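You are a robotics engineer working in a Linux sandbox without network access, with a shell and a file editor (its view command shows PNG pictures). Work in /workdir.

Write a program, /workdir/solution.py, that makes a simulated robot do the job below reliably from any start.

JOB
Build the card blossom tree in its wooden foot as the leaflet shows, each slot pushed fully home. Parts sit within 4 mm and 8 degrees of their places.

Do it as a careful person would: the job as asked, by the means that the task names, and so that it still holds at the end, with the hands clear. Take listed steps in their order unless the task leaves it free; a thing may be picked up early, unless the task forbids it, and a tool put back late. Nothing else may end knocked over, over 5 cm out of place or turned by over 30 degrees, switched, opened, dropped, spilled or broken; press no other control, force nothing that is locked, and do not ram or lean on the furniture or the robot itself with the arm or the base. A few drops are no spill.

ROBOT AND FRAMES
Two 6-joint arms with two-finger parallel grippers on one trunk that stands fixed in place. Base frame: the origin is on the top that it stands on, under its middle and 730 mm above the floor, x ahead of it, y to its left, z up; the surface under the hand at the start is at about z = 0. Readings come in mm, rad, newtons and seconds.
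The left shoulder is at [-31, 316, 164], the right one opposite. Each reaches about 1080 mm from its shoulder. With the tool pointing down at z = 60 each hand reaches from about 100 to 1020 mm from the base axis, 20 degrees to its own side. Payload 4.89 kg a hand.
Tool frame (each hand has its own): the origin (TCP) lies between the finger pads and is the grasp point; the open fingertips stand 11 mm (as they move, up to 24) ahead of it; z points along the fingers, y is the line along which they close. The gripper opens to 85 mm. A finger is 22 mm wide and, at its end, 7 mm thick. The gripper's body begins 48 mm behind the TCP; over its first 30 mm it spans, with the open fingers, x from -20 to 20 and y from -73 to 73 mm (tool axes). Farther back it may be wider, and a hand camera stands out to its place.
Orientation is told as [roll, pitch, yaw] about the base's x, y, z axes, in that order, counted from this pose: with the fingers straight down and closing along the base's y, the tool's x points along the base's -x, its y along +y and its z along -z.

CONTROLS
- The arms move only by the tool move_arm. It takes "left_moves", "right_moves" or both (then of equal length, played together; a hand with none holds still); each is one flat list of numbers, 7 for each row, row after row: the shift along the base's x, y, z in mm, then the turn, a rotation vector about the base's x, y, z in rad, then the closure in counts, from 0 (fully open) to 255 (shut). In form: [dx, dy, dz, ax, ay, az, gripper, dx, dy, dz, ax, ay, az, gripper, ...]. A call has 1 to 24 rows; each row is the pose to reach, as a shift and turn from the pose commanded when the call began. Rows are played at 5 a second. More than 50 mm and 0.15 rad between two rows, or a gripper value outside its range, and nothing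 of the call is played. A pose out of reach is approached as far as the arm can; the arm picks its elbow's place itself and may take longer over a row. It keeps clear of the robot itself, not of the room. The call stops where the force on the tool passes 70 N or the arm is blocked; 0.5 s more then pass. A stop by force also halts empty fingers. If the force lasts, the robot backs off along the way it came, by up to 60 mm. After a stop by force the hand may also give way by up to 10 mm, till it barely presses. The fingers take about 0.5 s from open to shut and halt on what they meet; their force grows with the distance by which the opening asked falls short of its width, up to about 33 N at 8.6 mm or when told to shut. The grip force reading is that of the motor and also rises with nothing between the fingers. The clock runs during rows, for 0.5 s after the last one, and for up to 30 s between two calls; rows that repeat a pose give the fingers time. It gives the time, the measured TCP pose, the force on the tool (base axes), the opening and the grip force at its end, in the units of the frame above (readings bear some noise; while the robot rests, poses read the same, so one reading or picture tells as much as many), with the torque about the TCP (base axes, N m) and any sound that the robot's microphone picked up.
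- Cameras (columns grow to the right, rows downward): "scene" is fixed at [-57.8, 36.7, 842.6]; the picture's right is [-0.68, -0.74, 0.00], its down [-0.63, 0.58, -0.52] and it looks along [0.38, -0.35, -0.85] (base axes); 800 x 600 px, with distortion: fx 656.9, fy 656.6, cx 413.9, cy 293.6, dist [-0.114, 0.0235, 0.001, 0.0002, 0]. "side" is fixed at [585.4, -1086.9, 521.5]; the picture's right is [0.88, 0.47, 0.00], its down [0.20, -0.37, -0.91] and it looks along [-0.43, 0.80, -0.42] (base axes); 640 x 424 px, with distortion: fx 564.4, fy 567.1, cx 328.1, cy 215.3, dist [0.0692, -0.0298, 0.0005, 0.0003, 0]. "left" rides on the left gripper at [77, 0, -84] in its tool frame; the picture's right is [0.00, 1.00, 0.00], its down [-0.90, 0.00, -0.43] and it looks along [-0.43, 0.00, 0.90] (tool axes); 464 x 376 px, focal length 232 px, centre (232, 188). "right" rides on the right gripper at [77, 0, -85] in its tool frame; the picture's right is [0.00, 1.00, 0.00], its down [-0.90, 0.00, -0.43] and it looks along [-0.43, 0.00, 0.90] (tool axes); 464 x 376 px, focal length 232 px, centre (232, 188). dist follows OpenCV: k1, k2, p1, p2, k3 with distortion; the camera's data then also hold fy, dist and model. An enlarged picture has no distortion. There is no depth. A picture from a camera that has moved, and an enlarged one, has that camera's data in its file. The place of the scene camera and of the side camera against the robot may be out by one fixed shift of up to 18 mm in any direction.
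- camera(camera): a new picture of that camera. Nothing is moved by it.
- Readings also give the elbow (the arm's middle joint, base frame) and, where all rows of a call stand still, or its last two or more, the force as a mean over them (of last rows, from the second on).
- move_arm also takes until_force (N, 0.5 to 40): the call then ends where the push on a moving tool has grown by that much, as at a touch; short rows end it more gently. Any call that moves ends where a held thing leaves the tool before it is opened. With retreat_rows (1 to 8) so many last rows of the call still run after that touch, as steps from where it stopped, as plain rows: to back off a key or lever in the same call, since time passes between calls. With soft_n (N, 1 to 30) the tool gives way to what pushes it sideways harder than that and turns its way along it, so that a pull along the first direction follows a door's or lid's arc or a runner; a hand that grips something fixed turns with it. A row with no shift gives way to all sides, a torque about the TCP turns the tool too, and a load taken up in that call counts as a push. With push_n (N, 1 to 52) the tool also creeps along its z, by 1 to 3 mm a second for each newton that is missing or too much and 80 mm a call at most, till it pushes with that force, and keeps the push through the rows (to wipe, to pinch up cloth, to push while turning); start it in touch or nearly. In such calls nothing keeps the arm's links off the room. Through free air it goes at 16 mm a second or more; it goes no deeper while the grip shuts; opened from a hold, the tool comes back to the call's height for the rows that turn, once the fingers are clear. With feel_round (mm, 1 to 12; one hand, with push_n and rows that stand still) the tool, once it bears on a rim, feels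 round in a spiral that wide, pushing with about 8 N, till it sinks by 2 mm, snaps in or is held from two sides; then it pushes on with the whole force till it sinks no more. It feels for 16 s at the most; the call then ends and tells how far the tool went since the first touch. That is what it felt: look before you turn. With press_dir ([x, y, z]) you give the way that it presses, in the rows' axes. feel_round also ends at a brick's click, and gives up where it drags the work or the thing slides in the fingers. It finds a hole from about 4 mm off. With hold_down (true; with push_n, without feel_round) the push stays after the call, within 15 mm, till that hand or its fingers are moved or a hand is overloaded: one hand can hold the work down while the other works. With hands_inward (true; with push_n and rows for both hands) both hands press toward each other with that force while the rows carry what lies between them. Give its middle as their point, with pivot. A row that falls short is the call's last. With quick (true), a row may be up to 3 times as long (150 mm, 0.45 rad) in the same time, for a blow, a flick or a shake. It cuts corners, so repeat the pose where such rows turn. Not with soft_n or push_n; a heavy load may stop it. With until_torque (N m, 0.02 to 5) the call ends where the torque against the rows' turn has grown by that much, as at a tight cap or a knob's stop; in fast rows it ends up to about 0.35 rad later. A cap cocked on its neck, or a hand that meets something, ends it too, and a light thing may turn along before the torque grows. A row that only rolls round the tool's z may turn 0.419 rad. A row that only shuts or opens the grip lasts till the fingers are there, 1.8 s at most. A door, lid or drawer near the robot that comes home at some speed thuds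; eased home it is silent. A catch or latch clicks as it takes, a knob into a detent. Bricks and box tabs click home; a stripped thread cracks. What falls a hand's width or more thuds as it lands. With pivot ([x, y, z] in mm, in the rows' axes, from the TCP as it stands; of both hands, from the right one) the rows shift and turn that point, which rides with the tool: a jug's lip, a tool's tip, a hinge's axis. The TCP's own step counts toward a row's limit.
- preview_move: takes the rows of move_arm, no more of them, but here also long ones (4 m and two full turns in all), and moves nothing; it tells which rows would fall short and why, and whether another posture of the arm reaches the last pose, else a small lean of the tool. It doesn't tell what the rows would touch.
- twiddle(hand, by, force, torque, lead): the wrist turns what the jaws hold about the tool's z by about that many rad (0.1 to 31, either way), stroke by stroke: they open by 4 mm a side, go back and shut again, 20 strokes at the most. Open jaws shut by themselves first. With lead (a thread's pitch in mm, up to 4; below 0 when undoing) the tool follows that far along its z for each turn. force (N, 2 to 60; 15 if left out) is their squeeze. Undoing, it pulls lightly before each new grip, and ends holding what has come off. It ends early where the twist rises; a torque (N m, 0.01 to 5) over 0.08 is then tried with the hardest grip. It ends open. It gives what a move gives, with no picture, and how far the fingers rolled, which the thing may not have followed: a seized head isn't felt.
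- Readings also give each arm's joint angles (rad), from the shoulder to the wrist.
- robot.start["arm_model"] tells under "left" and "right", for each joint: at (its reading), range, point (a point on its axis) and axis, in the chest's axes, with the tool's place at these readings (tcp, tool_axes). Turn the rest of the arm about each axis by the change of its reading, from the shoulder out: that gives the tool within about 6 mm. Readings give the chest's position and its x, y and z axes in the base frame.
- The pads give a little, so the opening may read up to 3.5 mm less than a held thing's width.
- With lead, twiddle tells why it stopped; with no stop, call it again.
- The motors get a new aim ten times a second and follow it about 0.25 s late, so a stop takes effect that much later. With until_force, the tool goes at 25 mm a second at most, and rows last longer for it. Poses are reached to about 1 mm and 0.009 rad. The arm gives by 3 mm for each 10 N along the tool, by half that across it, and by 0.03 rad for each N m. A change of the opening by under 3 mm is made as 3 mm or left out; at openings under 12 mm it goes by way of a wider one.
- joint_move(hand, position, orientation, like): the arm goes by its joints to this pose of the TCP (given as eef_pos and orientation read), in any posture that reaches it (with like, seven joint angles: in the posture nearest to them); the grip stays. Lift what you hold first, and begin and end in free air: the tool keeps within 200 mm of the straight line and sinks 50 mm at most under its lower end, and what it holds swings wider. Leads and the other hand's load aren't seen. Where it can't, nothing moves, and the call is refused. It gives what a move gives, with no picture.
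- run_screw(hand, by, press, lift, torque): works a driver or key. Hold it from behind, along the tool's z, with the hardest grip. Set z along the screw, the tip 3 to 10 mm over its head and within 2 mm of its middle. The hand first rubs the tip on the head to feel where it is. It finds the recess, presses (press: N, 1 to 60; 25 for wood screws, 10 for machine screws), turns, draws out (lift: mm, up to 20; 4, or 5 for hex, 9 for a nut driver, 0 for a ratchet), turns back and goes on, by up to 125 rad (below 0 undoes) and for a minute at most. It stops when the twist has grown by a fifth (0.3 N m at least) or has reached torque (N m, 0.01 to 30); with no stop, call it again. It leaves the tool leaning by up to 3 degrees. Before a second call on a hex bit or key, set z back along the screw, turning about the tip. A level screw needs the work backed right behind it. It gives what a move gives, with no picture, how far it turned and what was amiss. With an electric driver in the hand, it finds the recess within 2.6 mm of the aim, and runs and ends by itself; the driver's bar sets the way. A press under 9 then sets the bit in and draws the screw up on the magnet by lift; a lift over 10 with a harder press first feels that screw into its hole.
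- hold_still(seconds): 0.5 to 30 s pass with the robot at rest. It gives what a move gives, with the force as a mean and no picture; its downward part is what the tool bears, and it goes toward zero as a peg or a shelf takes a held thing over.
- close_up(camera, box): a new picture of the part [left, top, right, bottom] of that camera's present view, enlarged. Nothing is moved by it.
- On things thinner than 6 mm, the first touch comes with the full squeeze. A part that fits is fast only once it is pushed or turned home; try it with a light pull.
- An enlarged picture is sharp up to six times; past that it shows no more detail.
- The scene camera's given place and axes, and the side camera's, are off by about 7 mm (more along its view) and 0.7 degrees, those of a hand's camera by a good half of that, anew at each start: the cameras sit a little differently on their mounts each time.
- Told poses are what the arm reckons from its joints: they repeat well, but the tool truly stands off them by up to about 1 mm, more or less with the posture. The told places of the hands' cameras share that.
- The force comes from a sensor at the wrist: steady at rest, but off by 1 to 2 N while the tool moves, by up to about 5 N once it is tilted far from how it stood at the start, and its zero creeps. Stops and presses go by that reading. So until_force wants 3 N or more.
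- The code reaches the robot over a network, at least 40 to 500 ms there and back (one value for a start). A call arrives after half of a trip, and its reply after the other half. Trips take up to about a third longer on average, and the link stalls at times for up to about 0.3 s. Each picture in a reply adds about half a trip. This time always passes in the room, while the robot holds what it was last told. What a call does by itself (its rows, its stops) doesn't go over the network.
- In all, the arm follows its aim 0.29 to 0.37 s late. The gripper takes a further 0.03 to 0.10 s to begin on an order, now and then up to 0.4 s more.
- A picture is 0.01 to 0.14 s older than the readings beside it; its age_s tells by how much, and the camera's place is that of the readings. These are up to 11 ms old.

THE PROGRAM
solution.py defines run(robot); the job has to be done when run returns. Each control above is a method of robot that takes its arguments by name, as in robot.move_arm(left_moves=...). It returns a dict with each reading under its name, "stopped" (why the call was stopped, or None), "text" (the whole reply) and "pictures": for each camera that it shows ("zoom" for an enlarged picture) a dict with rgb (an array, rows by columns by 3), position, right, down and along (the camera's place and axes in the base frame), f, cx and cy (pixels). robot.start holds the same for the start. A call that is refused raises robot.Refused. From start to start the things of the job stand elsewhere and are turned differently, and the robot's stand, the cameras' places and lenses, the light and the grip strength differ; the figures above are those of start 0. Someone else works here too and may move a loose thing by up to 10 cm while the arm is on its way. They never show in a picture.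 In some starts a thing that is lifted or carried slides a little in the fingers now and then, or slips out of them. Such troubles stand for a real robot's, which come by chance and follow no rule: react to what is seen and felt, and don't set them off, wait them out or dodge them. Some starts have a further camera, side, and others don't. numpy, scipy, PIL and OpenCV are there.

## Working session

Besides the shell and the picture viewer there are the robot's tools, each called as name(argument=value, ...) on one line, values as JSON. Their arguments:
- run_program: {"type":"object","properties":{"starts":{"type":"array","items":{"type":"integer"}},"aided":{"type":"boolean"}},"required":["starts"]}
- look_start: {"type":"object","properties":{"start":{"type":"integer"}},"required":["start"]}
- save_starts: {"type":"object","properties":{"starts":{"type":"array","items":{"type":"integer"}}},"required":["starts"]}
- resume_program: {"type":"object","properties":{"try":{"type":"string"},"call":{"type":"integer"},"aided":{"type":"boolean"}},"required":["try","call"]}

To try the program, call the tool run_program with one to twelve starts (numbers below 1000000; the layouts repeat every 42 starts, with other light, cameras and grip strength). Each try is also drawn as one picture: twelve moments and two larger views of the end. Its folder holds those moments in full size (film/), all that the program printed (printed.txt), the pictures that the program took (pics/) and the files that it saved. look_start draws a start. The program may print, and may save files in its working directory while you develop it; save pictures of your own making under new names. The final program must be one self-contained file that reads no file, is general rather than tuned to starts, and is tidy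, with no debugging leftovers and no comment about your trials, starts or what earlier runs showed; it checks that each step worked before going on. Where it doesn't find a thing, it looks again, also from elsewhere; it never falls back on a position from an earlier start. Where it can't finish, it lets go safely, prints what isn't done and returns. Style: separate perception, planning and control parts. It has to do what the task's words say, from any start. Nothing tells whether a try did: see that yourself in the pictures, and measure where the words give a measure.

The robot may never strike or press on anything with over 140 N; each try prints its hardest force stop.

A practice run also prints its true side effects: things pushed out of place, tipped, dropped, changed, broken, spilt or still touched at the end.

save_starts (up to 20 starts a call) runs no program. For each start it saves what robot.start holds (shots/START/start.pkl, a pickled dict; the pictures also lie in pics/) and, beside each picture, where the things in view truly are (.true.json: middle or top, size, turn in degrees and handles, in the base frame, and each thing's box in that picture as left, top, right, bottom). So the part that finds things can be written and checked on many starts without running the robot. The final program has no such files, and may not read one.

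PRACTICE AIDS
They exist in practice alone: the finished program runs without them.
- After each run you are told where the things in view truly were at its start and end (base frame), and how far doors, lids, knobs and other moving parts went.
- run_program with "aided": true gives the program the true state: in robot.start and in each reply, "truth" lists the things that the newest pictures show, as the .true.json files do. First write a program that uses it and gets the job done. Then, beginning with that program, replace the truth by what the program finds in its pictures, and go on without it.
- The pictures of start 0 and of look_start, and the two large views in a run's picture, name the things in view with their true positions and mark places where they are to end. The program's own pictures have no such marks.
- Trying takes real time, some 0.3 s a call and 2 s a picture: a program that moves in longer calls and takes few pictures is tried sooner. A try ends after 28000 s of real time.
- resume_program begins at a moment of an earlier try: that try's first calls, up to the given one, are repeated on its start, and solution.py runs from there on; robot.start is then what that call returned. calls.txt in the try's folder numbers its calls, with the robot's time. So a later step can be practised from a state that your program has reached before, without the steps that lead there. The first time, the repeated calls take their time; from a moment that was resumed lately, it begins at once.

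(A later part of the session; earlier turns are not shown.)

run_program(starts=[51,53,54,55,57,58,59,60,63,67,68,70])

```text
start 51: the program ran to its end; ended at 952 s after 492 calls; force stops 0; side effects: none; picture: runs/037_start51/film.png
truly, at the start (base frame, mm): tree foot middle [332.0, -148.0, 16.0], turned -17.0 degrees; short trunk card middle [307.0, -472.0, 93.0], turned -87.0 degrees; tall trunk card middle [377.0, -469.0, 113.0], turned -87.0 degrees; blossom disc middle [115.0, 28.0, 35.0], turned -91.0 degrees; blossom disc middle [153.0, 27.0, 35.0], turned -91.0 degrees; blossom disc middle [191.0, 27.0, 35.0], turned -91.0 degrees; blossom disc middle [229.0, 26.0, 35.0], turned -91.0 degrees; blossom disc middle [267.0, 25.0, 35.0], turned -91.0 degrees; blossom disc middle [283.0, 163.0, 35.0], turned -97.0 degrees; blossom disc middle [321.0, 159.0, 35.0], turned -97.0 degrees; blossom disc middle [358.0, 154.0, 35.0], turned -97.0 degrees; blossom disc middle [396.0, 150.0, 35.0], turned -97.0 degrees; middle post middle [375.0, 243.0, 72.0], turned 90.0 degrees; leaflet middle [564.0, -24.0, 133.0], turned -94.0 degrees; blossom rack middle [340.0, 157.0, 12.0], turned -97.0 degrees; brass collar middle [370.0, 313.0, 8.0], turned 90.0 degrees
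truly, at the end (base frame, mm): tree foot middle [332.0, -148.0, 16.0], turned -17.0 degrees; short trunk card middle [332.0, -148.0, 95.0], turned -16.0 degrees; tall trunk card middle [333.0, -148.0, 115.0], turned 74.0 degrees; blossom disc middle [303.0, -249.0, 137.0], turned -17.0 degrees; blossom disc middle [279.0, -133.0, 177.0], turned -106.0 degrees; blossom disc middle [317.0, -201.0, 177.0], turned -16.0 degrees; blossom disc middle [362.0, -47.0, 137.0], turned -16.0 degrees; blossom disc middle [333.0, -148.0, 217.0], turned -16.0 degrees; blossom disc middle [348.0, -95.0, 177.0], turned -16.0 degrees; blossom disc middle [433.0, -178.0, 137.0], turned 74.0 degrees; blossom disc middle [232.0, -118.0, 137.0], turned -107.0 degrees; blossom disc middle [385.0, -164.0, 177.0], turned -107.0 degrees
The tree is built.
l0.1/0.6 r0.1/0.7 l-0.1/0.7 l-0.8/0.7 l-0.2/0.7 r-0.4/0.8 l0.4/0.8 l-0.1/0.8 l0.2/0.7 l-0.0/0.7 l0.2/0.7 [4 views []]
min score 0.58 calls 492 real 1280 clock 952.0

start 53: the program ran to its end; ended at 986 s after 570 calls; force stops 0; side effects: none; picture: runs/037_start53/film.png
truly, at the start (base frame, mm): tree foot middle [315.0, -150.0, 16.0], turned -93.0 degrees; short trunk card middle [380.0, -431.0, 93.0], turned -99.0 degrees; tall trunk card middle [450.0, -441.0, 113.0], turned -99.0 degrees; blossom disc middle [212.0, -2.0, 35.0], turned -91.0 degrees; blossom disc middle [250.0, -3.0, 35.0], turned -91.0 degrees; blossom disc middle [288.0, -4.0, 35.0], turned -91.0 degrees; blossom disc middle [326.0, -5.0, 35.0], turned -91.0 degrees; blossom disc middle [364.0, -5.0, 35.0], turned -91.0 degrees; blossom disc middle [293.0, 137.0, 35.0], turned -84.0 degrees; blossom disc middle [331.0, 141.0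, 35.0], turned -84.0 degrees; blossom disc middle [369.0, 145.0, 35.0], turned -84.0 degrees; blossom disc middle [407.0, 148.0, 35.0], turned -84.0 degrees; middle post middle [375.0, 243.0, 72.0], turned 90.0 degrees; blossom rack middle [350.0, 143.0, 12.0], turned -84.0 degrees; leaflet middle [584.0, -52.0, 133.0], turned -96.0 degrees; brass collar middle [370.0, 313.0, 8.0], turned 90.0 degrees
truly, at the end (base frame, mm): tree foot middle [315.0, -150.0, 16.0], turned -93.0 degrees; short trunk card middle [315.0, -150.0, 95.0], turned -3.0 degrees; tall trunk card middle [315.0, -150.0, 115.0], turned 86.0 degrees; blossom disc middle [322.0, -45.0, 137.0], turned 177.0 degrees; blossom disc middle [260.0, -146.0, 177.0], turned 87.0 degrees; blossom disc middle [311.0, -205.0, 177.0], turned -4.0 degrees; blossom disc middle [308.0, -254.0, 137.0], turned -4.0 degrees; blossom disc middle [315.0, -150.0, 217.0], turned 176.0 degrees; blossom disc middle [370.0, -153.0, 177.0], turned -93.0 degrees; blossom disc middle [210.0, -143.0, 137.0], turned -94.0 degrees; blossom disc middle [420.0, -156.0, 137.0], turned 87.0 degrees; blossom disc middle [319.0, -95.0, 177.0], turned -4.0 degrees
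  held disc 2 of rack4 [ -1.6  -0.1 -14.9  -0.    0.1  -0. ]
  at call 198 Place left disc 2 of rack4
Setback: disc 2 of rack4 did not go into its slot.
  at call 246 Pick left disc 3 of rack4
Setback: the part slipped out of the left hand.
  at call 514 Pick left disc 5 of rack5
Setback: the part slipped out of the left hand.
The tree is built.
r-0.0/0.7 r-0.0/0.7 l13.6* l-1.0/0.7 l2.8* [4 views []] l-0.2/0.6 l-0.9/0.7 l-0.2/0.7 l0.1/0.7 l-0.0/0.7 l-0.4/0.7 l1.6*/0.8 [4 views []]
min score 0.55 calls 570 real 1348 clock 986.2

start 54: the program ran to its end; ended at 1002 s after 568 calls; force stops 0; side effects: none; picture: runs/037_start54/film.png
truly, at the start (base frame, mm): tree foot middle [268.0, -319.0, 16.0], turned 112.0 degrees; short trunk card middle [214.0, -566.0, 93.0], turned -95.0 degrees; tall trunk card middle [284.0, -572.0, 113.0], turned -95.0 degrees; blossom disc middle [197.0, -107.0, 35.0], turned -79.0 degrees; blossom disc middle [235.0, -100.0, 35.0], turned -79.0 degrees; blossom disc middle [272.0, -92.0, 35.0], turned -79.0 degrees; blossom disc middle [309.0, -85.0, 35.0], turned -79.0 degrees; blossom disc middle [346.0, -78.0, 35.0], turned -79.0 degrees; blossom disc middle [264.0, 53.0, 35.0], turned -90.0 degrees; blossom disc middle [302.0, 53.0, 35.0], turned -90.0 degrees; blossom disc middle [340.0, 53.0, 35.0], turned -90.0 degrees; blossom disc middle [378.0, 53.0, 35.0], turned -90.0 degrees; leaflet middle [559.0, -231.0, 133.0], turned -103.0 degrees; middle post middle [375.0, 142.0, 72.0], turned 90.0 degrees; trunk stand middle [247.0, -569.0, 15.0], turned -95.0 degrees; blossom rack middle [321.0, 53.0, 12.0], turned -90.0 degrees
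truly, at the end (base frame, mm): tree foot middle [268.0, -319.0, 16.0], turned 112.0 degrees; short trunk card middle [268.0, -319.0, 95.0], turned -67.0 degrees; tall trunk card middle [268.0, -319.0, 115.0], turned -158.0 degrees; blossom disc middle [196.0, -108.0, 35.0], turned -79.0 degrees; blossom disc middle [319.0, -298.0, 177.0], turned -68.0 degrees; blossom disc middle [247.0, -269.0, 177.0], turned 23.0 degrees; blossom disc middle [171.0, -359.0, 137.0], turned 112.0 degrees; blossom disc middle [268.0, -319.0, 217.0], turned -67.0 degrees; blossom disc middle [289.0, -370.0, 177.0], turned 23.0 degrees; blossom disc middle [308.0, -416.0, 137.0], turned 23.0 degrees; blossom disc middle [228.0, -222.0, 137.0], turned 22.0 degrees; blossom disc middle [217.0, -340.0, 177.0], turned 112.0 degrees
  at call 254 Pick left disc 1 of rack5
Setback: the hand missed disc 1 of rack5.
  at call 271 Pick left disc 1 of rack5
Setback: the hand missed disc 1 of rack5.
  at call 288 Pick left disc 1 of rack5
Setback: the hand missed disc 1 of rack5.
  at call 309 Pick left disc 1 of rack5
Setback: the hand missed disc 1 of rack5.
  at call 326 Pick left disc 1 of rack5
Setback: the hand missed disc 1 of rack5.
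  at call 343 Pick left disc 1 of rack5
Setback: the hand missed disc 1 of rack5.
Not done: a tip of the tall card lacks its pink disc.
l-0.1/0.7 r-0.0/0.6 l-1.1/0.7 l-0.1/0.7 l-0.1/0.7 l-0.1/0.7 l0.4/0.7 l-0.1/0.7 l0.2/0.7 l0.4/0.7 [3 views []]
min score 0.48 calls 568 real 1339 clock 1002.0

start 55: the program ran to its end; ended at 970 s after 553 calls; force stops 0; side effects: none; picture: runs/037_start55/film.png
truly, at the start (base frame, mm): tree foot middle [165.0, -227.0, 16.0], turned 88.0 degrees; short trunk card middle [307.0, -352.0, 93.0], turned -92.0 degrees; tall trunk card middle [378.0, -355.0, 113.0], turned -92.0 degrees; blossom disc middle [153.0, 4.0, 35.0], turned -102.0 degrees; blossom disc middle [191.0, -5.0, 35.0], turned -102.0 degrees; blossom disc middle [228.0, -13.0, 35.0], turned -102.0 degrees; blossom disc middle [265.0, -21.0, 35.0], turned -102.0 degrees; blossom disc middle [302.0, -29.0, 35.0], turned -102.0 degrees; blossom disc middle [268.0, 140.0, 35.0], turned -82.0 degrees; blossom disc middle [306.0, 146.0, 35.0], turned -82.0 degrees; blossom disc middle [343.0, 151.0, 35.0], turned -82.0 degrees; blossom disc middle [381.0, 157.0, 35.0], turned -82.0 degrees; leaflet middle [554.0, -155.0, 133.0], turned -99.0 degrees; middle post middle [375.0, 243.0, 72.0], turned 90.0 degrees; blossom rack middle [324.0, 149.0, 12.0], turned -82.0 degrees; brass collar middle [370.0, 313.0, 8.0], turned 90.0 degrees
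truly, at the end (base frame, mm): tree foot middle [165.0, -227.0, 16.0], turned 88.0 degrees; short trunk card middle [165.0, -227.0, 95.0], turned -2.0 degrees; tall trunk card middle [165.0, -227.0, 115.0], turned 88.0 degrees; blossom disc middle [170.0, -122.0, 137.0], turned -2.0 degrees; blossom disc middle [111.0, -225.0, 177.0], turned -92.0 degrees; blossom disc middle [163.0, -282.0, 177.0], turned -2.0 degrees; blossom disc middle [161.0, -332.0, 137.0], turned -3.0 degrees; blossom disc middle [165.0, -227.0, 217.0], turned -2.0 degrees; blossom disc middle [220.0, -229.0, 177.0], turned -92.0 degrees; blossom disc middle [61.0, -223.0, 137.0], turned 88.0 degrees; blossom disc middle [270.0, -231.0, 137.0], turned 88.0 degrees; blossom disc middle [168.0, -172.0, 177.0], turned 178.0 degrees
  held disc 3 of rack4 [  1.5   0.1 -15.2   0.1  -1.7   0. ]
  at call 199 Place left disc 3 of rack4
Setback: disc 3 of rack4 did not go into its slot.
  held disc 1 of rack4 [-0.3 -0.2 -3.1 -0.1  4.7  0.1]
  at call 360 Place left disc 1 of rack4
Setback: disc 1 of rack4 did not go into its slot.
  at call 454 Pick left disc 3 of rack5
Setback: the part slipped out of the left hand.
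The tree is built.
l0.1/0.7 l0.4/0.7 l15.5* l-0.4/0.7 l1.2/0.7 l0.0/0.7 l-1.0/0.7 l16.3* l0.5/0.6 l0.4/0.7 l0.4/0.8 l0.2/0.7 l0.3/0.7 [4 views []]
min score 0.62 calls 553 real 1342 clock 970.0

start 57: the program ran to its end; ended at 875 s after 477 calls; force stops 0; side effects: none; picture: runs/037_start57/film.png
truly, at the start (base frame, mm): tree foot middle [357.0, -18.0, 16.0], turned -152.0 degrees; short trunk card middle [190.0, -282.0, 93.0], turned -62.0 degrees; tall trunk card middle [252.0, -249.0, 113.0], turned -62.0 degrees; blossom disc middle [243.0, 116.0, 35.0], turned -89.0 degrees; blossom disc middle [281.0, 117.0, 35.0], turned -89.0 degrees; blossom disc middle [319.0, 118.0, 35.0], turned -89.0 degrees; blossom disc middle [357.0, 119.0, 35.0], turned -89.0 degrees; blossom disc middle [395.0, 120.0, 35.0], turned -89.0 degrees; blossom disc middle [178.0, 220.0, 35.0], turned -77.0 degrees; blossom disc middle [215.0, 228.0, 35.0], turned -77.0 degrees; blossom disc middle [253.0, 237.0, 35.0], turned -77.0 degrees; blossom disc middle [290.0, 245.0, 35.0], turned -77.0 degrees; middle post middle [375.0, 343.0, 72.0], turned 90.0 degrees; leaflet middle [579.0, -31.0, 133.0], turned -85.0 degrees; leaflet middle [574.0, 583.0, 133.0], turned -90.0 degrees; disc roll middle [375.0, 492.0, 24.0], turned 90.0 degrees
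truly, at the end (base frame, mm): tree foot middle [357.0, -18.0, 16.0], turned -152.0 degrees; short trunk card middle [357.0, -18.0, 95.0], turned -62.0 degrees; tall trunk card middle [357.0, -18.0, 115.0], turned 28.0 degrees; blossom disc middle [265.0, -67.0, 137.0], turned -62.0 degrees; blossom disc middle [309.0, -44.0, 177.0], turned 119.0 degrees; blossom disc middle [406.0, 8.0, 177.0], turned 118.0 degrees; blossom disc middle [450.0, 32.0, 137.0], turned 118.0 degrees; blossom disc middle [357.0, -18.0, 217.0], turned 118.0 degrees; blossom disc middle [383.0, -66.0, 177.0], turned 29.0 degrees; blossom disc middle [307.0, 74.0, 137.0], turned -152.0 degrees; blossom disc middle [407.0, -110.0, 137.0], turned -152.0 degrees; blossom disc middle [331.0, 31.0, 177.0], turned -152.0 degrees
The tree is built.
l0.0/0.7 l0.1/0.7 l-0.4/0.7 l0.0/0.7 l-0.6/0.6 l-0.4/0.7 l0.0/0.7 l-0.2/0.7 l0.3/0.7 l0.1/0.6 l-0.0/0.7 [4 views []]
min score 0.52 calls 477 real 1239 clock 875.2

start 58: the program ran to its end; ended at 846 s after 491 calls; force stops 0; side effects: none; picture: runs/037_start58/film.png
truly, at the start (base frame, mm): tree foot middle [305.0, -175.0, 16.0], turned -6.0 degrees; short trunk card middle [265.0, -469.0, 93.0], turned -81.0 degrees; tall trunk card middle [334.0, -458.0, 113.0], turned -81.0 degrees; blossom disc middle [187.0, -18.0, 35.0], turned -75.0 degrees; blossom disc middle [223.0, -8.0, 35.0], turned -75.0 degrees; blossom disc middle [260.0, 2.0, 35.0], turned -75.0 degrees; blossom disc middle [297.0, 12.0, 35.0], turned -75.0 degrees; blossom disc middle [333.0, 22.0, 35.0], turned -75.0 degrees; blossom disc middle [334.0, 108.0, 35.0], turned -89.0 degrees; blossom disc middle [372.0, 109.0, 35.0], turned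 -89.0 degrees; blossom disc middle [410.0, 110.0, 35.0], turned -89.0 degrees; blossom disc middle [448.0, 111.0, 35.0], turned -89.0 degrees; leaflet middle [544.0, -203.0, 133.0], turned -90.0 degrees; middle post middle [375.0, 243.0, 72.0], turned 90.0 degrees; trunk stand middle [298.0, -464.0, 15.0], turned -81.0 degrees; blossom rack middle [391.0, 109.0, 12.0], turned -89.0 degrees
truly, at the end (base frame, mm): tree foot middle [305.0, -175.0, 16.0], turned -6.0 degrees; short trunk card middle [305.0, -174.0, 95.0], turned 84.0 degrees; tall trunk card middle [305.0, -174.0, 115.0], turned 174.0 degrees; blossom disc middle [409.0, -185.0, 137.0], turned -96.0 degrees; blossom disc middle [300.0, -229.0, 177.0], turned 174.0 degrees; blossom disc middle [311.0, -119.0, 177.0], turned 174.0 degrees; blossom disc middle [201.0, -164.0, 137.0], turned 85.0 degrees; blossom disc middle [305.0, -174.0, 217.0], turned -95.0 degrees; blossom disc middle [360.0, -180.0, 177.0], turned -95.0 degrees; blossom disc middle [295.0, -279.0, 137.0], turned 174.0 degrees; blossom disc middle [315.0, -70.0, 137.0], turned 174.0 degrees; blossom disc middle [251.0, -169.0, 177.0], turned -96.0 degrees
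The tree is built.
l-0.1/0.6 r0.2/0.7 l-0.8/0.7 l-0.4/0.7 l-0.3/0.7 l-1.4/0.7 l-0.1/0.7 l0.7/0.8 l-0.2/0.7 l-0.3/0.7 l0.3/0.6 [4 views []]
min score 0.61 calls 491 real 1191 clock 845.8

start 59: the program ran to its end; ended at 983 s after 569 calls; force stops 0; side effects: none; picture: runs/037_start59/film.png
truly, at the start (base frame, mm): tree foot middle [341.0, -159.0, 16.0], turned -46.0 degrees; short trunk card middle [321.0, -487.0, 93.0], turned -75.0 degrees; tall trunk card middle [389.0, -469.0, 113.0], turned -75.0 degrees; blossom disc middle [275.0, 10.0, 35.0], turned -98.0 degrees; blossom disc middle [313.0, 4.0, 35.0], turned -98.0 degrees; blossom disc middle [350.0, -1.0, 35.0], turned -98.0 degrees; blossom disc middle [388.0, -6.0, 35.0], turned -98.0 degrees; blossom disc middle [425.0, -12.0, 35.0], turned -98.0 degrees; blossom disc middle [220.0, 120.0, 35.0], turned -100.0 degrees; blossom disc middle [258.0, 113.0, 35.0], turned -100.0 degrees; blossom disc middle [295.0, 106.0, 35.0], turned -100.0 degrees; blossom disc middle [332.0, 100.0, 35.0], turned -100.0 degrees; leaflet middle [590.0, -139.0, 133.0], turned -84.0 degrees; middle post middle [375.0, 243.0, 72.0], turned 90.0 degrees; blossom rack middle [350.0, -1.0, 12.0], turned -98.0 degrees; trunk stand middle [353.0, -478.0, 15.0], turned -75.0 degrees
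truly, at the end (base frame, mm): tree foot middle [341.0, -159.0, 16.0], turned -46.0 degrees; short trunk card middle [341.0, -159.0, 95.0], turned -46.0 degrees; tall trunk card middle [341.0, -159.0, 115.0], turned 44.0 degrees; blossom disc middle [416.0, -86.0, 137.0], turned -46.0 degrees; blossom disc middle [380.0, -121.0, 177.0], turned -46.0 degrees; blossom disc middle [301.0, -197.0, 177.0], turned 134.0 degrees; blossom disc middle [266.0, -232.0, 137.0], turned 134.0 degrees; blossom disc middle [341.0, -159.0, 217.0], turned -45.0 degrees; blossom disc middle [380.0, -198.0, 177.0], turned -136.0 degrees; blossom disc middle [414.0, -234.0, 137.0], turned -136.0 degrees; blossom disc middle [268.0, -83.0, 137.0], turned -136.0 degrees; blossom disc middle [303.0, -120.0, 177.0], turned -136.0 degrees
  held disc 1 of rack5 [-1.2 -0.1 -0.1 -0.1 -0.   0. ]
  at call 263 Place left disc 1 of rack5
Setback: disc 1 of rack5 did not go into its slot.
  held disc 1 of rack5 [ 0.3 -0.  -0.  -0.1  0.2  0. ]
  at call 286 Place left disc 1 of rack5
Setback: disc 1 of rack5 did not go into its slot.
  held disc 1 of rack5 [ 0.2 -0.   0.2 -0.1 -0.1  0.1]
  at call 309 Place left disc 1 of rack5
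Setback: disc 1 of rack5 did not go into its slot.
  held disc 1 of rack5 [ 0.  -0.  -0.1 -0.1  0.1  0. ]
  at call 332 Place left disc 1 of rack5
Setback: disc 1 of rack5 did not go into its slot.
The tree is built.
r-0.1/0.6 r0.1/0.7 l-0.8/0.7 l-0.7/0.6 l9.2* l8.2* l9.4* l8.3* l-0.8/0.6 l-1.2/0.7 l0.1/0.7 l0.1/0.7 l0.2/0.7 l0.0/0.6 l0.1/0.7 [4 views []]
min score 0.61 calls 569 real 1377 clock 983.2

start 60: the program ran to its end; ended at 994 s after 496 calls; force stops 0; side effects: none; picture: runs/037_start60/film.png
truly, at the start (base frame, mm): tree foot middle [368.0, -151.0, 16.0], turned -164.0 degrees; short trunk card middle [220.0, -415.0, 93.0], turned -82.0 degrees; tall trunk card middle [290.0, -406.0, 113.0], turned -82.0 degrees; blossom disc middle [296.0, 20.0, 35.0], turned -94.0 degrees; blossom disc middle [334.0, 18.0, 35.0], turned -94.0 degrees; blossom disc middle [372.0, 15.0, 35.0], turned -94.0 degrees; blossom disc middle [410.0, 12.0, 35.0], turned -94.0 degrees; blossom disc middle [448.0, 9.0, 35.0], turned -94.0 degrees; blossom disc middle [318.0, 109.0, 35.0], turned -91.0 degrees; blossom disc middle [356.0, 108.0, 35.0], turned -91.0 degrees; blossom disc middle [394.0, 108.0, 35.0], turned -91.0 degrees; blossom disc middle [432.0, 107.0, 35.0], turned -91.0 degrees; leaflet middle [602.0, -101.0, 133.0], turned -84.0 degrees; middle post middle [375.0, 243.0, 72.0], turned 90.0 degrees; leaflet middle [574.0, 483.0, 133.0], turned -90.0 degrees; blossom rack middle [375.0, 108.0, 12.0], turned -91.0 degrees
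truly, at the end (base frame, mm): tree foot middle [368.0, -151.0, 16.0], turned -164.0 degrees; short trunk card middle [368.0, -151.0, 95.0], turned 105.0 degrees; tall trunk card middle [368.0, -151.0, 115.0], turned -164.0 degrees; blossom disc middle [267.0, -179.0, 137.0], turned -74.0 degrees; blossom disc middle [354.0, -98.0, 177.0], turned -164.0 degrees; blossom disc middle [383.0, -204.0, 177.0], turned 16.0 degrees; blossom disc middle [469.0, -123.0, 137.0], turned -74.0 degrees; blossom disc middle [368.0, -151.0, 217.0], turned -74.0 degrees; blossom disc middle [315.0, -166.0, 177.0], turned 105.0 degrees; blossom disc middle [340.0, -50.0, 137.0], turned 15.0 degrees; blossom disc middle [396.0, -252.0, 137.0], turned 16.0 degrees; blossom disc middle [421.0, -137.0, 177.0], turned -74.0 degrees
The tree is built.
l0.4/0.7 r0.3/0.7 l-0.4/0.7 l-0.5/0.7 l-0.8/0.7 l-0.4/0.7 l0.3/0.7 l-0.1/0.7 l0.1/0.7 l0.3/0.7 l0.1/0.7 [4 views []]
min score 0.6 calls 496 real 1275 clock 993.8

start 63: the program ran to its end; ended at 897 s after 475 calls; force stops 0; side effects: none; picture: runs/037_start63/film.png
truly, at the start (base frame, mm): tree foot middle [218.0, -59.0, 16.0], turned 174.0 degrees; short trunk card middle [367.0, -232.0, 93.0], turned -77.0 degrees; tall trunk card middle [435.0, -215.0, 113.0], turned -77.0 degrees; blossom disc middle [161.0, 81.0, 35.0], turned -91.0 degrees; blossom disc middle [199.0, 81.0, 35.0], turned -91.0 degrees; blossom disc middle [237.0, 80.0, 35.0], turned -91.0 degrees; blossom disc middle [275.0, 79.0, 35.0], turned -91.0 degrees; blossom disc middle [313.0, 78.0, 35.0], turned -91.0 degrees; blossom disc middle [186.0, 182.0, 35.0], turned -54.0 degrees; blossom disc middle [217.0, 204.0,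 35.0], turned -54.0 degrees; blossom disc middle [248.0, 226.0, 35.0], turned -54.0 degrees; blossom disc middle [279.0, 248.0, 35.0], turned -54.0 degrees; leaflet middle [617.0, -49.0, 133.0], turned -89.0 degrees; middle post middle [375.0, 343.0, 72.0], turned 90.0 degrees; trunk stand middle [399.0, -224.0, 15.0], turned -77.0 degrees; leaflet middle [573.0, 583.0, 133.0], turned -90.0 degrees
truly, at the end (base frame, mm): tree foot middle [218.0, -59.0, 16.0], turned 174.0 degrees; short trunk card middle [217.0, -59.0, 95.0], turned -6.0 degrees; tall trunk card middle [218.0, -58.0, 115.0], turned 84.0 degrees; blossom disc middle [229.0, 46.0, 137.0], turned -6.0 degrees; blossom disc middle [223.0, -3.0, 177.0], turned 174.0 degrees; blossom disc middle [212.0, -113.0, 177.0], turned -6.0 degrees; blossom disc middle [207.0, -163.0, 137.0], turned -6.0 degrees; blossom disc middle [218.0, -58.0, 217.0], turned -6.0 degrees; blossom disc middle [163.0, -52.0, 177.0], turned -96.0 degrees; blossom disc middle [113.0, -47.0, 137.0], turned -96.0 degrees; blossom disc middle [322.0, -70.0, 137.0], turned 84.0 degrees; blossom disc middle [272.0, -65.0, 177.0], turned 84.0 degrees
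The tree is built.
l-0.2/0.7 l-0.2/0.7 l-0.1/0.8 l-0.5/0.7 l-1.0/0.7 l-0.4/0.8 l0.1/0.8 l0.3/0.7 l-0.1/0.7 l0.6/0.7 l0.2/0.7 [4 views []]
min score 0.63 calls 475 real 1208 clock 896.7

start 67: the program ran to its end; ended at 885 s after 498 calls; force stops 0; side effects: none; picture: runs/037_start67/film.png
truly, at the start (base frame, mm): tree foot middle [340.0, -371.0, 16.0], turned -83.0 degrees; short trunk card middle [232.0, -624.0, 93.0], turned -68.0 degrees; tall trunk card middle [297.0, -597.0, 113.0], turned -68.0 degrees; blossom disc middle [204.0, -190.0, 35.0], turned -95.0 degrees; blossom disc middle [242.0, -194.0, 35.0], turned -95.0 degrees; blossom disc middle [280.0, -197.0, 35.0], turned -95.0 degrees; blossom disc middle [317.0, -201.0, 35.0], turned -95.0 degrees; blossom disc middle [355.0, -204.0, 35.0], turned -95.0 degrees; blossom disc middle [251.0, -88.0, 35.0], turned -59.0 degrees; blossom disc middle [283.0, -68.0, 35.0], turned -59.0 degrees; blossom disc middle [316.0, -48.0, 35.0], turned -59.0 degrees; blossom disc middle [348.0, -28.0, 35.0], turned -59.0 degrees; middle post middle [375.0, 93.0, 72.0], turned 90.0 degrees; blossom rack middle [299.0, -58.0, 12.0], turned -59.0 degrees; caddy knob middle [265.0, 83.0, 19.0], turned 90.0 degrees; trunk stand middle [263.0, -611.0, 15.0], turned -68.0 degrees
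truly, at the end (base frame, mm): tree foot middle [340.0, -371.0, 16.0], turned -83.0 degrees; short trunk card middle [340.0, -371.0, 95.0], turned 97.0 degrees; tall trunk card middle [340.0, -371.0, 115.0], turned -174.0 degrees; blossom disc middle [444.0, -359.0, 137.0], turned 97.0 degrees; blossom disc middle [394.0, -365.0, 177.0], turned 97.0 degrees; blossom disc middle [346.0, -426.0, 177.0], turned 7.0 degrees; blossom disc middle [353.0, -475.0, 137.0], turned -173.0 degrees; blossom disc middle [339.0, -371.0, 217.0], turned -83.0 degrees; blossom disc middle [334.0, -316.0, 177.0], turned -173.0 degrees; blossom disc middle [235.0, -383.0, 137.0], turned -84.0 degrees; blossom disc middle [327.0, -267.0, 137.0], turned -173.0 degrees; blossom disc middle [285.0, -377.0, 177.0], turned -84.0 degrees
The tree is built.
r0.2/0.7 r0.0/0.7 l-0.4/0.7 r-0.7/0.7 l-0.7/0.7 l-0.6/0.7 l0.0/0.8 r0.4/0.7 l-0.2/0.7 l-0.1/0.6 l0.0/0.6 [3 views []]
min score 0.57 calls 498 real 1216 clock 884.6

start 68: the program ran to its end; ended at 974 s after 509 calls; force stops 0; side effects: none; picture: runs/037_start68/film.png
truly, at the start (base frame, mm): tree foot middle [304.0, -388.0, 16.0], turned 2.0 degrees; short trunk card middle [302.0, -658.0, 93.0], turned -109.0 degrees; tall trunk card middle [368.0, -681.0, 113.0], turned -109.0 degrees; blossom disc middle [185.0, -245.0, 35.0], turned -90.0 degrees; blossom disc middle [223.0, -245.0, 35.0], turned -90.0 degrees; blossom disc middle [261.0, -245.0, 35.0], turned -90.0 degrees; blossom disc middle [299.0, -244.0, 35.0], turned -90.0 degrees; blossom disc middle [337.0, -244.0, 35.0], turned -90.0 degrees; blossom disc middle [227.0, -148.0, 35.0], turned -87.0 degrees; blossom disc middle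 [265.0, -146.0, 35.0], turned -87.0 degrees; blossom disc middle [302.0, -144.0, 35.0], turned -87.0 degrees; blossom disc middle [340.0, -142.0, 35.0], turned -87.0 degrees; leaflet middle [570.0, -410.0, 133.0], turned -81.0 degrees; middle post middle [375.0, 43.0, 72.0], turned 90.0 degrees; blossom rack middle [284.0, -145.0, 12.0], turned -87.0 degrees; trunk stand middle [333.0, -669.0, 15.0], turned -109.0 degrees
truly, at the end (base frame, mm): tree foot middle [304.0, -388.0, 16.0], turned 2.0 degrees; short trunk card middle [304.0, -389.0, 95.0], turned 92.0 degrees; tall trunk card middle [304.0, -389.0, 115.0], turned -178.0 degrees; blossom disc middle [308.0, -494.0, 137.0], turned -178.0 degrees; blossom disc middle [306.0, -444.0, 177.0], turned -178.0 degrees; blossom disc middle [359.0, -387.0, 177.0], turned -88.0 degrees; blossom disc middle [409.0, -385.0, 137.0], turned -88.0 degrees; blossom disc middle [304.0, -389.0, 217.0], turned -88.0 degrees; blossom disc middle [302.0, -334.0, 177.0], turned 2.0 degrees; blossom disc middle [199.0, -392.0, 137.0], turned 92.0 degrees; blossom disc middle [300.0, -284.0, 137.0], turned 2.0 degrees; blossom disc middle [249.0, -391.0, 177.0], turned -88.0 degrees
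The tree is built.
r0.3/0.7 r0.0/0.8 l0.1/0.7 r-0.4/0.7 l-0.6/0.7 l-0.5/0.7 l0.3/0.7 r0.1/0.7 l0.6/0.7 l-0.1/0.6 l-0.0/0.7 [3 views []]
min score 0.63 calls 509 real 1332 clock 974.0

start 70: the program ran to its end; ended at 1033 s after 578 calls; force stops 0; side effects: none; picture: runs/037_start70/film.png
truly, at the start (base frame, mm): tree foot middle [52.0, -221.0, 16.0], turned 142.0 degrees; short trunk card middle [345.0, -402.0, 93.0], turned -87.0 degrees; tall trunk card middle [415.0, -399.0, 113.0], turned -87.0 degrees; blossom disc middle [179.0, -19.0, 35.0], turned -114.0 degrees; blossom disc middle [213.0, -35.0, 35.0], turned -114.0 degrees; blossom disc middle [248.0, -50.0, 35.0], turned -114.0 degrees; blossom disc middle [283.0, -66.0, 35.0], turned -114.0 degrees; blossom disc middle [318.0, -81.0, 35.0], turned -114.0 degrees; blossom disc middle [288.0, 155.0, 35.0], turned -121.0 degrees; blossom disc middle [321.0, 135.0, 35.0], turned -121.0 degrees; blossom disc middle [353.0, 116.0, 35.0], turned -121.0 degrees; blossom disc middle [386.0, 96.0, 35.0], turned -121.0 degrees; trunk stand middle [378.0, -401.0, 15.0], turned -87.0 degrees; leaflet middle [583.0, -214.0, 133.0], turned -93.0 degrees; middle post middle [375.0, 243.0, 72.0], turned 90.0 degrees; blossom rack middle [337.0, 126.0, 12.0], turned -121.0 degrees
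truly, at the end (base frame, mm): tree foot middle [52.0, -221.0, 16.0], turned 142.0 degrees; short trunk card middle [52.0, -221.0, 95.0], turned 142.0 degrees; tall trunk card middle [52.0, -221.0, 115.0], turned -128.0 degrees; blossom disc middle [-12.0, -304.0, 137.0], turned 142.0 degrees; blossom disc middle [96.0, -255.0, 177.0], turned 52.0 degrees; blossom disc middle [86.0, -178.0, 177.0], turned 142.0 degrees; blossom disc middle [117.0, -139.0, 137.0], turned -37.0 degrees; blossom disc middle [52.0, -222.0, 217.0], turned 142.0 degrees; blossom disc middle [18.0, -265.0, 177.0], turned 142.0 degrees; blossom disc middle [-31.0, -157.0, 137.0], turned -128.0 degrees; blossom disc middle [136.0, -286.0, 137.0], turned 52.0 degrees; blossom disc middle [9.0, -188.0, 177.0], turned 52.0 degrees
  held tall [ 6.4 -0.1 -0.4  0.1 -2.7  0. ]
  at call 170 Place left tall
Setback: tall did not go into its slot.
The tree is built.
l-0.0/0.7 l66.9* l1.2/0.7 l5.2* [4 views []] l2.3*/0.7 l-0.5/0.7 l-1.1/0.7 l-0.1/0.8 l0.3/0.8 l0.1/0.7 l-0.3/0.7 l2.9* [4 views []] [4 views []]
min score 0.64 calls 578 real 1416 clock 1032.5
```

```bash
cd /workdir; cat dev/src/80_job.py
```

```text
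# ======================================================================================
# Control: the job
# ======================================================================================

MOST_SETBACKS = 36
MOST_DETOURS = 6
MOST_MISSES = 6
MOST_STROKES = 6
MOST_PULLS = 8
DRAG_LIFT, PINCH_LIFT = 2.0, 1.0
NUDGES = [(0, 0, 0), (0, 0, 0), (1.5, 0, 0), (-1.5, 0, 0), (0, 1.5, 0), (0, -1.5, 0)]
LIGHT_PUSH, SWEEP_PUSH, FIRM_PUSH = 3.5, 5.0, 10.0
ENGAGED, NEARLY_HOME, PAST_HOME = 7.0, 2.5, -3.2


class Changed(Trouble):
    """Things are no longer as the plan has them."""


class Vanished(Trouble):
    """A thing is nowhere near its place."""


class Missed(Trouble):
    """A part was not where the hand went for it."""

    def __init__(self, part):
        super().__init__(f"the hand missed {part}")
        self.part = part


class Stuck(Exception):
    """The job cannot be finished."""


def push_for(thing):
    """How hard a part may be pushed into its slot; a firm push on a branch would rock the tree."""
    return LIGHT_PUSH if thing.kind == "disc" else FIRM_PUSH


def between_fingers(hold):
    """A part's pose in the tool frame, once the fingers have pressed it flat between them."""
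    normal = np.sign(hold[1, 1]) * np.array([0.0, 1.0, 0.0])
    result = pose(turn=np.cross(hold[:3, 1], normal)) @ hold
    result[:3, 3] = hold[:3, 3] * (1, 0, 1)
    return result


class Job:
    """Carries out the plan step by step, and plans anew whenever a step turns out otherwise."""

    def __init__(self, robot):
        self.arms = Arms(robot)
        self.sight = Sight(robot)
        self.table = Scene(unpacked_kit(), {hand: ArmState(self.arms.joints(hand)) for hand in HANDS}, known=False)
        self.planned = self.table
        self.first_pictures = []
        self.origins = {}
        self.faults = []
        self.misses, self.strokes = collections.Counter(), collections.Counter()

    @property
    def scene(self):
        """The table as last seen, with the arms as they stand now."""
        scene = self.table
        for hand in HANDS:
            opening = max(self.arms.width(hand), CARD_THICKNESS)
            scene = scene.with_arm(hand, joints=self.arms.joints(hand), opening=opening)
        return scene

    # Getting about

    def travel(self, hand, joints):
        """Takes an arm along a free path, round postures that the robot rules out. Tells whether it got there."""
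        for _ in range(MOST_DETOURS):
            route = find_route(self.scene, hand, joints)
            if route is None:
                break
            for leg in route_legs(self.scene, hand, route):
                ruled_out = self.arms.out_of_reach(hand, leg)
                if ruled_out:
                    self.table = self.table.barring(hand, *inverse_kinematics(hand, ruled_out[:2])[0])
                    break
                self.arms.follow(hand, leg)
            else:
                return True
        return False

    def go_to(self, hand, tool):
        joints, reached = inverse_kinematics(hand, tool)
        if not (reached[0] and self.travel(hand, joints[0])):
            self.table = self.table.barring(hand, joints[0])
            raise Trouble(f"no free path for the {hand} arm")

    def rise(self, hand):
        self.arms.go_to_height(hand, lookout(self.scene, hand, self.arms.tool(hand))[2, 3], 10.0)

    def resting(self, hand):
        return joint_distance(self.arms.joints(hand), np.r_[REST[:5], self.arms.joints(hand)[5]]) < 60

    def rest(self, hand):
        """Takes an arm back out of the way; the other one goes first if it bars the path."""
        def withdrawn(arm):
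            roll = np.clip(self.arms.joints(arm)[5], -1.5, 1.5)
            return self.resting(arm) or self.travel(arm, np.r_[REST[:5], roll])

        if not (withdrawn(hand) or (withdrawn(OTHER[hand]) and withdrawn(hand))):
            raise Trouble(f"no free path back for the {hand} arm")

    def visit(self, hand, tools):
        """Brings a hand to a stop at each of these poses to which there is a free path."""
        for tool in tools:
            if self.travel(hand, inverse_kinematics(hand, tool)[0][0]):
                self.arms.pause()
                yield tool

    # Looking

    def overviews(self):
        """Takes wide and closer pictures from high above, round after round, and gives all that there are after each."""
        wide, close = [], []
        for views in SURVEY_ROUNDS:
            self.rest("right")
            for _ in self.visit("left", roomy_poses(self.scene, "left", [viewing_tool(*view) for view in views])):
                wide.append(self.sight.picture(self.scene, "left"))
                close.append(self.sight.picture(self.scene, "left", UPPER_MIDDLE))
            if wide:
                yield wide, close

    def survey(self):
        """Finds all things, from further places if one does not show. Returns the pictures."""
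        missing = ["rack5", "rack4", "stand", "foot", "leaflet"]
        for wide, close in self.overviews():
            for root in list(missing):
                found = self.sight.find_anywhere(self.scene, root, wide)
                if found:
                    self.table = found
                    missing.remove(root)
            if not missing:
                self.table = replace(self.table, known=True)
                return wide + close
        raise Vanished(f"not found: {', '.join(missing)}")

    def examine(self, part, spot):
        """Takes a close look at a spot of the table from two sides. Tells whether the fallen disc is there."""
        for hand in HANDS:
            self.rest(OTHER[hand])
            views = self.visit(hand, views_of_fallen(self.scene.seated(part, None, spot), hand, part))
            pictures = [self.sight.picture_of(self.scene.seated(part, None, spot), hand, [part])
                        for _ in itertools.islice(views, 2)]
            found = self.sight.fallen_pose(self.scene.seated(part, None, spot), part, pictures) if pictures else None
            if found is not None:
                self.table = self.table.seated(part, None, found)
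                return True
        return False

    def seek(self, part):
        """Searches the table for a disc that has fallen."""
        for wide, close in self.overviews():
            spots = self.sight.fallen_discs(self.scene, part, close + wide, self.first_pictures)
            if any(self.examine(part, spot) for spot in spots):
                return

    def calibrate(self, hand, pictures):
        self.rest(OTHER[hand])
        things = self.table.things
        middle = 0.65 * things["foot"].pose[:3, 3] + 0.35 * things["rack5"].pose[:3, 3] + 30 * UP
        views = views_around(self.scene, hand, middle, ((240, 300, 380, 450), (380, 450, 300)), 0.3)
        pictures = pictures + [self.sight.picture(self.scene, hand) for _ in self.visit(hand, views)]
        if len(pictures) < 2:
            raise Stuck(f"no room to calibrate the {hand} camera")
        self.table = self.sight.calibrate(self.scene, hand, pictures)

    def check_plan(self):
        for root in ROOTS:
            distance, angle = gap(self.table.things[root].pose, self.planned.things[root].pose)
            if distance > 5 or angle > 0.05:
                raise Changed(f"the {root} has moved")

    def look(self, hand, name):
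        """Finds a thing, and all that stands with it, exactly."""
        root = self.table.root(name)
        self.arms.pause()
        fit = self.sight.look(self.scene, hand, root)
        if fit.score(self.table.group(root)) < SURE_SCORE:
            self.table = self.sight.glance(self.scene, hand)
            fit = self.sight.look(self.scene, hand, root)
        if fit.score(self.table.group(root)) < LEAST_SCORE:
            raise Vanished(f"the {root} is not where it was") if root in ROOTS else Missed(root)
        self.table = replace(self.table, things=fit.things)
        return fit

    def measure_hold(self, hand, root):
        """Finds with the other hand's camera how a part sits in the fingers: where it is, or else held up to it."""
        viewer, part = OTHER[hand], self.table.arms[hand].part
        elsewhere = self.visit(hand, itertools.islice(showing_poses(self.scene, hand, root), 3))
        for _ in itertools.chain([self.arms.tool(hand)], elsewhere):
            found = None
            for _ in self.visit(viewer, views_of_load(self.scene, viewer, root)[:4]):
                found = self.sight.held_pose(self.scene, viewer, part, root)
                if found is not None:
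                    self.table = self.table.with_arm(hand, hold=inverse(self.arms.tool(hand)) @ found)
                    break
            self.rest(viewer)
            if found is not None:
                return

    def inspect(self):
        """Looks at the tree from its sides, and notes the parts that do not show in their seats."""
        self.rest("right")
        group = self.table.group("foot")
        views = views_around(self.scene, "left", self.table.things["foot"].pose[:3, 3] + 120 * UP, [(300, 400, 520)], 0.8)
        pictures = [self.sight.picture_of(self.scene, "left", group) for _ in self.visit("left", views[:4])]
        if not pictures:
            raise Stuck("no room to inspect the tree")
        self.faults = self.sight.badly_seated(self.scene, pictures)

    # Steps

    def approach(self, hand, name, aim, rise, point):
        """Lines a hand up over a pose near a thing; aim gives that pose from the table as last seen."""
        self.rest(OTHER[hand])
        hover = shifted(aim(), rise * UP)
        close_by = gap(self.arms.tool(hand), hover)[0] < 40
        self.go_to(hand, hover if close_by else lookout(self.scene, hand, hover))
        self.arms.pause()
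        self.table = self.sight.glance(self.scene, hand)
        self.check_plan()
        if self.arms.go_to_height(hand, aim()[2, 3] + rise, 12.0, 8.0):
            raise Bumped(f"the {hand} hand met something")
        self.look(hand, name)
        self.check_plan()
        self.arms.align(hand, shifted(aim(), rise * UP), point)

    def take_hold(self, step):
        """Shuts the fingers on a seated part."""
        def aim():
            return self.table.things[step.part].pose @ step.grasp.tool

        self.arms.open(step.hand, WORK_OPENING)
        self.approach(step.hand, step.part, aim, step.rise, (0, 0, FINGERTIP))
        met_something = self.arms.go_to_height(step.hand, aim()[2, 3], 4.0, 5.0)
        if met_something or not self.arms.grip(step.hand):
            self.let_go(step.hand, aim()[2, 3] + step.rise)
            raise Missed(step.part)

    def let_go(self, hand, height):
        self.arms.release(hand)
        self.arms.go_to_height(hand, height, 9.0)

    def pick(self, step):
        self.take_hold(step)
        self.lift(step, between_fingers(inverse(self.arms.tool(step.hand)) @ self.table.things[step.part].pose))

    def lift(self, step, hold):
        self.origins[step.part] = self.table.things[step.part]
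        self.misses[step.part] = 0
        self.table = self.table.taken(step.hand, step.part, hold)
        self.arms.shift(step.hand, step.rise * UP, 7.0)
        self.rise(step.hand)

    def pinch(self, step):
        """Sets the open fingertips on the table around a lying disc, and lifts it by its rim."""
        def aim():
            return self.table.things[step.part].pose @ step.grasp.tool

        hand = step.hand
        self.arms.open(hand, PINCH_OPENING)
        self.approach(hand, step.part, aim, step.rise, (0, 0, FINGERTIP))
        if not self.arms.go_to_height(hand, PINCH_HEIGHT + 6, 4.0, 5.0):
            self.arms.go_to_height(hand, PINCH_HEIGHT - 8, 1.0, LIGHT_PUSH)
        on_table = abs(self.arms.height(hand) - PINCH_HEIGHT) < 5
        self.arms.shift(hand, PINCH_LIFT * UP, 2.0)
        if not (on_table and self.arms.grip(hand, 2 * DISC_RADIUS)):
            self.arms.open(hand, PINCH_OPENING)
            raise Missed(step.part)
        self.lift(step, inverse(self.arms.tool(hand)) @ self.table.things[step.part].pose)

    def reach_down(self, hand, tool):
        """Lowers shut fingers to a pose."""
        self.rest(OTHER[hand])
        self.arms.open(hand, 0.0)
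        self.go_to(hand, shifted(tool, STROKE_RISE * UP))
        if self.arms.shift(hand, -STROKE_RISE * UP, 6.0, 6.0):
            raise Bumped(f"the {hand} hand met something")

    def end_stroke(self, step):
        """Lifts the fingers, and finds the disc that they have moved."""
        self.arms.shift(step.hand, STROKE_RISE * UP, 9.0)
        self.arms.release(step.hand)
        if not self.examine(step.part, step.goal):
            raise Missed(step.part)

    def topple(self, step):
        self.reach_down(step.hand, step.tool)
        self.arms.shift(step.hand, step.way, 4.0, FIRM_PUSH)
        self.end_stroke(step)

    def sweep(self, step):
        """Reaches in from where the disc is to end, presses on it and draws it back along that way."""
        hand = step.hand
        self.reach_down(hand, shifted(step.tool, step.way))
        if self.arms.shift(hand, -step.way, 5.0, 6.0):
            raise Bumped(f"the {hand} hand met something")
        self.arms.go_to_height(hand, PINCH_HEIGHT - 8, 1.0, LIGHT_PUSH)
        self.arms.shift(hand, step.way, 3.0, push_n=SWEEP_PUSH, press_dir=[0, 0, -1])
        self.end_stroke(step)

    def take_over(self, step):
        hand, giver = step.hand, OTHER[step.hand]
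        self.rest(hand)
        self.arms.open(hand, WORK_OPENING)
        self.go_to(giver, step.place @ inverse(self.table.arms[giver].hold))
        self.go_to(hand, shifted(step.place @ step.grasp.tool, step.rise * UP))
        self.arms.pause()
        aim = self.scene.pose_of(step.part) @ step.grasp.tool
        self.arms.align(hand, shifted(aim, step.rise * UP), (0, 0, FINGERTIP))
        if self.arms.go_to_height(hand, aim[2, 3], 4.0, 5.0) or not self.arms.grip(hand):
            self.let_go(hand, aim[2, 3] + step.rise)
            raise Missed(step.part)
        hold = inverse(self.arms.tool(hand)) @ self.scene.pose_of(step.part)
        self.table = self.table.with_arm(giver, part=None, hold=None).taken(hand, step.part, between_fingers(hold))
        self.arms.release(giver)
        self.arms.shift(hand, step.rise * UP, 7.0)

    def place(self, step):
        hand, hold, thing = step.hand, self.table.arms[step.hand].hold, self.table.things[step.part]

        def aim():
            nudge = pose(NUDGES[self.misses[step.part] % len(NUDGES)])
            return mating_pose(self.table, step) @ nudge @ inverse(hold)

        self.approach(hand, step.on, aim, step.rise, apply(hold, (0, 0, thing.shape.outline[:, 1].min())))
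        home, highest = aim()[2, 3], lookout(self.scene, hand, self.arms.tool(hand))[2, 3]
        self.arms.push_down(hand, home, push_for(thing))
        short_by = self.arms.height(hand) - home
        if not PAST_HOME < short_by <= ENGAGED:
            self.arms.go_to_height(hand, min(home + step.rise + np.clip(short_by, 0, 30), highest), 7.0)
            self.misses[step.part] += 1
            self.look(hand, step.on)
            self.measure_hold(hand, self.table.root(step.on))
            raise Changed(f"{step.part} did not go into its slot")
        self.table = self.table.seated(step.part, step.on, step.seat)
        self.let_go(hand, home + step.rise)
        if self.look(hand, step.part).support[step.part] < LEAST_SCORE or short_by > NEARLY_HOME:
            self.inspect()
            if self.faults:
                raise Changed(f"{self.faults[0]} does not sit well")

    def press(self, step):
        self.misses[step.part] += 1
        self.take_hold(step)
        height = self.arms.height(step.hand)
        self.arms.shift(step.hand, -ENGAGED * UP, 1.45, push_for(self.table.things[step.part]))
        self.let_go(step.hand, height + step.rise)
        self.inspect()

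    def drag(self, step):
        hand, root = step.hand, self.table.root(step.part)
        self.take_hold(step)
        hover = self.arms.height(hand) + step.rise
        self.arms.shift(hand, DRAG_LIFT * UP, 2.0)
        hold = inverse(self.arms.tool(hand)) @ self.table.things[root].pose
        for _ in range(MOST_PULLS):
            change = step.goal @ inverse(self.table.things[root].pose)
            self.arms.slide(hand, change @ self.arms.tool(hand), 3.0, FIRM_PUSH)
            moved = self.arms.tool(hand) @ hold
            self.table = self.table.moved(root, level_pose(*moved[:2, 3], yaw_of(moved)))
            distance, angle = gap(self.table.things[root].pose, step.goal)
            if distance < 1.5 and angle < 0.02:
                break
        self.let_go(hand, hover)
        self.look(hand, root)

    def perform(self, step):
        actions = {Pick: self.pick, Place: self.place, Drag: self.drag, Press: self.press,
                   Topple: self.topple, Sweep: self.sweep, Pinch: self.pinch, TakeOver: self.take_over}
        actions[type(step)](step)
        self.planned = after(self.planned, [step])
        self.check_plan()

    # The whole

    def get_ready(self):
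        """Finds the things and calibrates the cameras, as far as that is still to be done."""
        if not self.table.known:
            self.first_pictures = self.survey()
        for hand in HANDS:
            if hand not in self.sight.calibrated:
                self.calibrate(hand, self.first_pictures if hand == "left" else [])

    def next_steps(self):
        """The steps to take now; none once the tree is finished and inspected."""
        self.planned = self.scene
        tight = replace(self.planned, least_room=TIGHT_ROOM)
        for name in self.faults:
            steps = plan_press(tight, name) if name in tight.things and self.misses[name] < MOST_MISSES - 1 else []
            if steps:
                return steps
        for name, thing in tight.things.items():
            if thing.fallen and not held_parts(tight) and not retrievable(self.planned, name):
                self.strokes[name] += 1
                steps = self.strokes[name] <= MOST_STROKES and (plan_stroke(self.planned, name) or plan_stroke(tight, name))
                if steps:
                    return steps
                if not retrievable(tight, name):
                    self.table = self.table.without(name)
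                    return self.next_steps()
        hopeless = [part for part in held_parts(tight) if self.misses[part] >= MOST_MISSES]
        for scene in () if hopeless else (self.planned, tight):
            steps = plan_job(scene)
            if steps is not None:
                return steps
        for part in hopeless or held_parts(tight):
            self.misses[part] = 0
            steps = plan_put_back(tight, tight.things[part].on, self.origins[part])
            if steps:
                return steps
        if any(arm.barred for arm in tight.arms.values()):
            self.table = self.table.with_arm("left", barred=()).with_arm("right", barred=())
            return self.next_steps()
        raise Stuck("there is no way to go on")

    def back_off(self, hand, trouble):
        """Lifts a hand clear. Later plans avoid a posture in which it was stopped or could not see."""
        if isinstance(trouble, (Blocked, Vanished)):
            self.table = self.table.barring(hand, self.arms.joints(hand))
        with contextlib.suppress(Blocked):
            self.rise(hand)
        if self.arms.holding[hand] and isinstance(trouble, Bumped):
            self.misses[self.table.arms[hand].part] += 1
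            self.measure_hold(hand, "foot")

    def recover(self, trouble):
        """Brings the hands clear and the picture of the table up to date."""
        for hand in HANDS:
            part = self.table.arms[hand].part
            if part is None:
                self.arms.release(hand)
            elif not self.arms.holding[hand]:
                self.table = self.table.seated(part, self.origins[part].on, self.origins[part].seat)
            if not isinstance(trouble, Changed) and not self.resting(hand):
                self.back_off(hand, trouble)
        if isinstance(trouble, (Vanished, Bumped)) and self.table.known:
            with contextlib.suppress(Vanished):
                self.survey()
        if isinstance(trouble, Missed):
            self.reckon_with_miss(trouble.part)

    def reckon_with_miss(self, part):
        """A disc that was carried and is not in its place is sought; a part that cannot be had is given up."""
        self.misses[part] += 1
        thing = self.table.things[part]
        if thing.on in HANDS:
            return
        if self.misses[part] >= MOST_MISSES:
            self.table = self.table.without(part)
        elif part in self.origins and thing.kind == "disc":
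            self.seek(part)

    def build(self):
        """Works until the tree is finished and has been inspected."""
        for hand in HANDS:
            self.arms.shift(hand, 150 * UP, 30.0)
            self.arms.open(hand, WORK_OPENING)
        trouble, inspected = None, False
        for _ in range(MOST_SETBACKS):
            try:
                if trouble:
                    self.recover(trouble)
                trouble = None
                self.get_ready()
                steps = self.next_steps()
                if inspected and not steps:
                    return
                for step in steps:
                    self.perform(step)
                inspected = not steps
                if inspected:
                    self.inspect()
            except Trouble as setback:
                print(f"Setback: {setback}.")
                trouble = setback
        raise Stuck("there were too many setbacks")

    def set_down(self, hand):
        """Gets rid of the part in a hand: back where it came from, or else on a free spot of the table."""
        part = self.table.arms[hand].part
        self.planned = self.scene
        with contextlib.suppress(Trouble):
            for step in plan_put_back(self.planned, hand, self.origins[part]):
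                self.perform(step)
        for tool in self.visit(hand, free_spots(self.scene, hand) if self.arms.holding[hand] else []):
            self.arms.shift(hand, -60 * UP, 3.0, FIRM_PUSH)
            self.table = self.table.with_arm(hand, part=None, hold=None).without(part)
            self.let_go(hand, tool[2, 3] + 60)
            break

    def wind_up(self):
        """Leaves the hands empty and clear of the table."""
        for hand in HANDS:
            with contextlib.suppress(Trouble, Stuck):
                if self.arms.holding[hand] and self.table.arms[hand].part:
                    self.set_down(hand)
                self.arms.release(hand)
                self.rest(hand)

    def shortcomings(self):
        things = self.table.things
        return ([f"the {card} card is not in the foot" for card in CARDS if card not in things or things[card].on != "foot"]
                + [f"a tip of the {tip.card} card lacks its {tip.colour} disc" for tip in open_tips(self.table)]
                + [f"{name} does not show in its seat" for name in self.faults])


def run(robot):
    job = Job(robot)
    try:
        job.build()
    except (Stuck, Trouble) as reason:
        print(f"Stopping: {reason}.")
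    job.wind_up()
    shortcomings = job.shortcomings()
    print("Not done: " + "; ".join(shortcomings) + "." if shortcomings else "The tree is built.")
```

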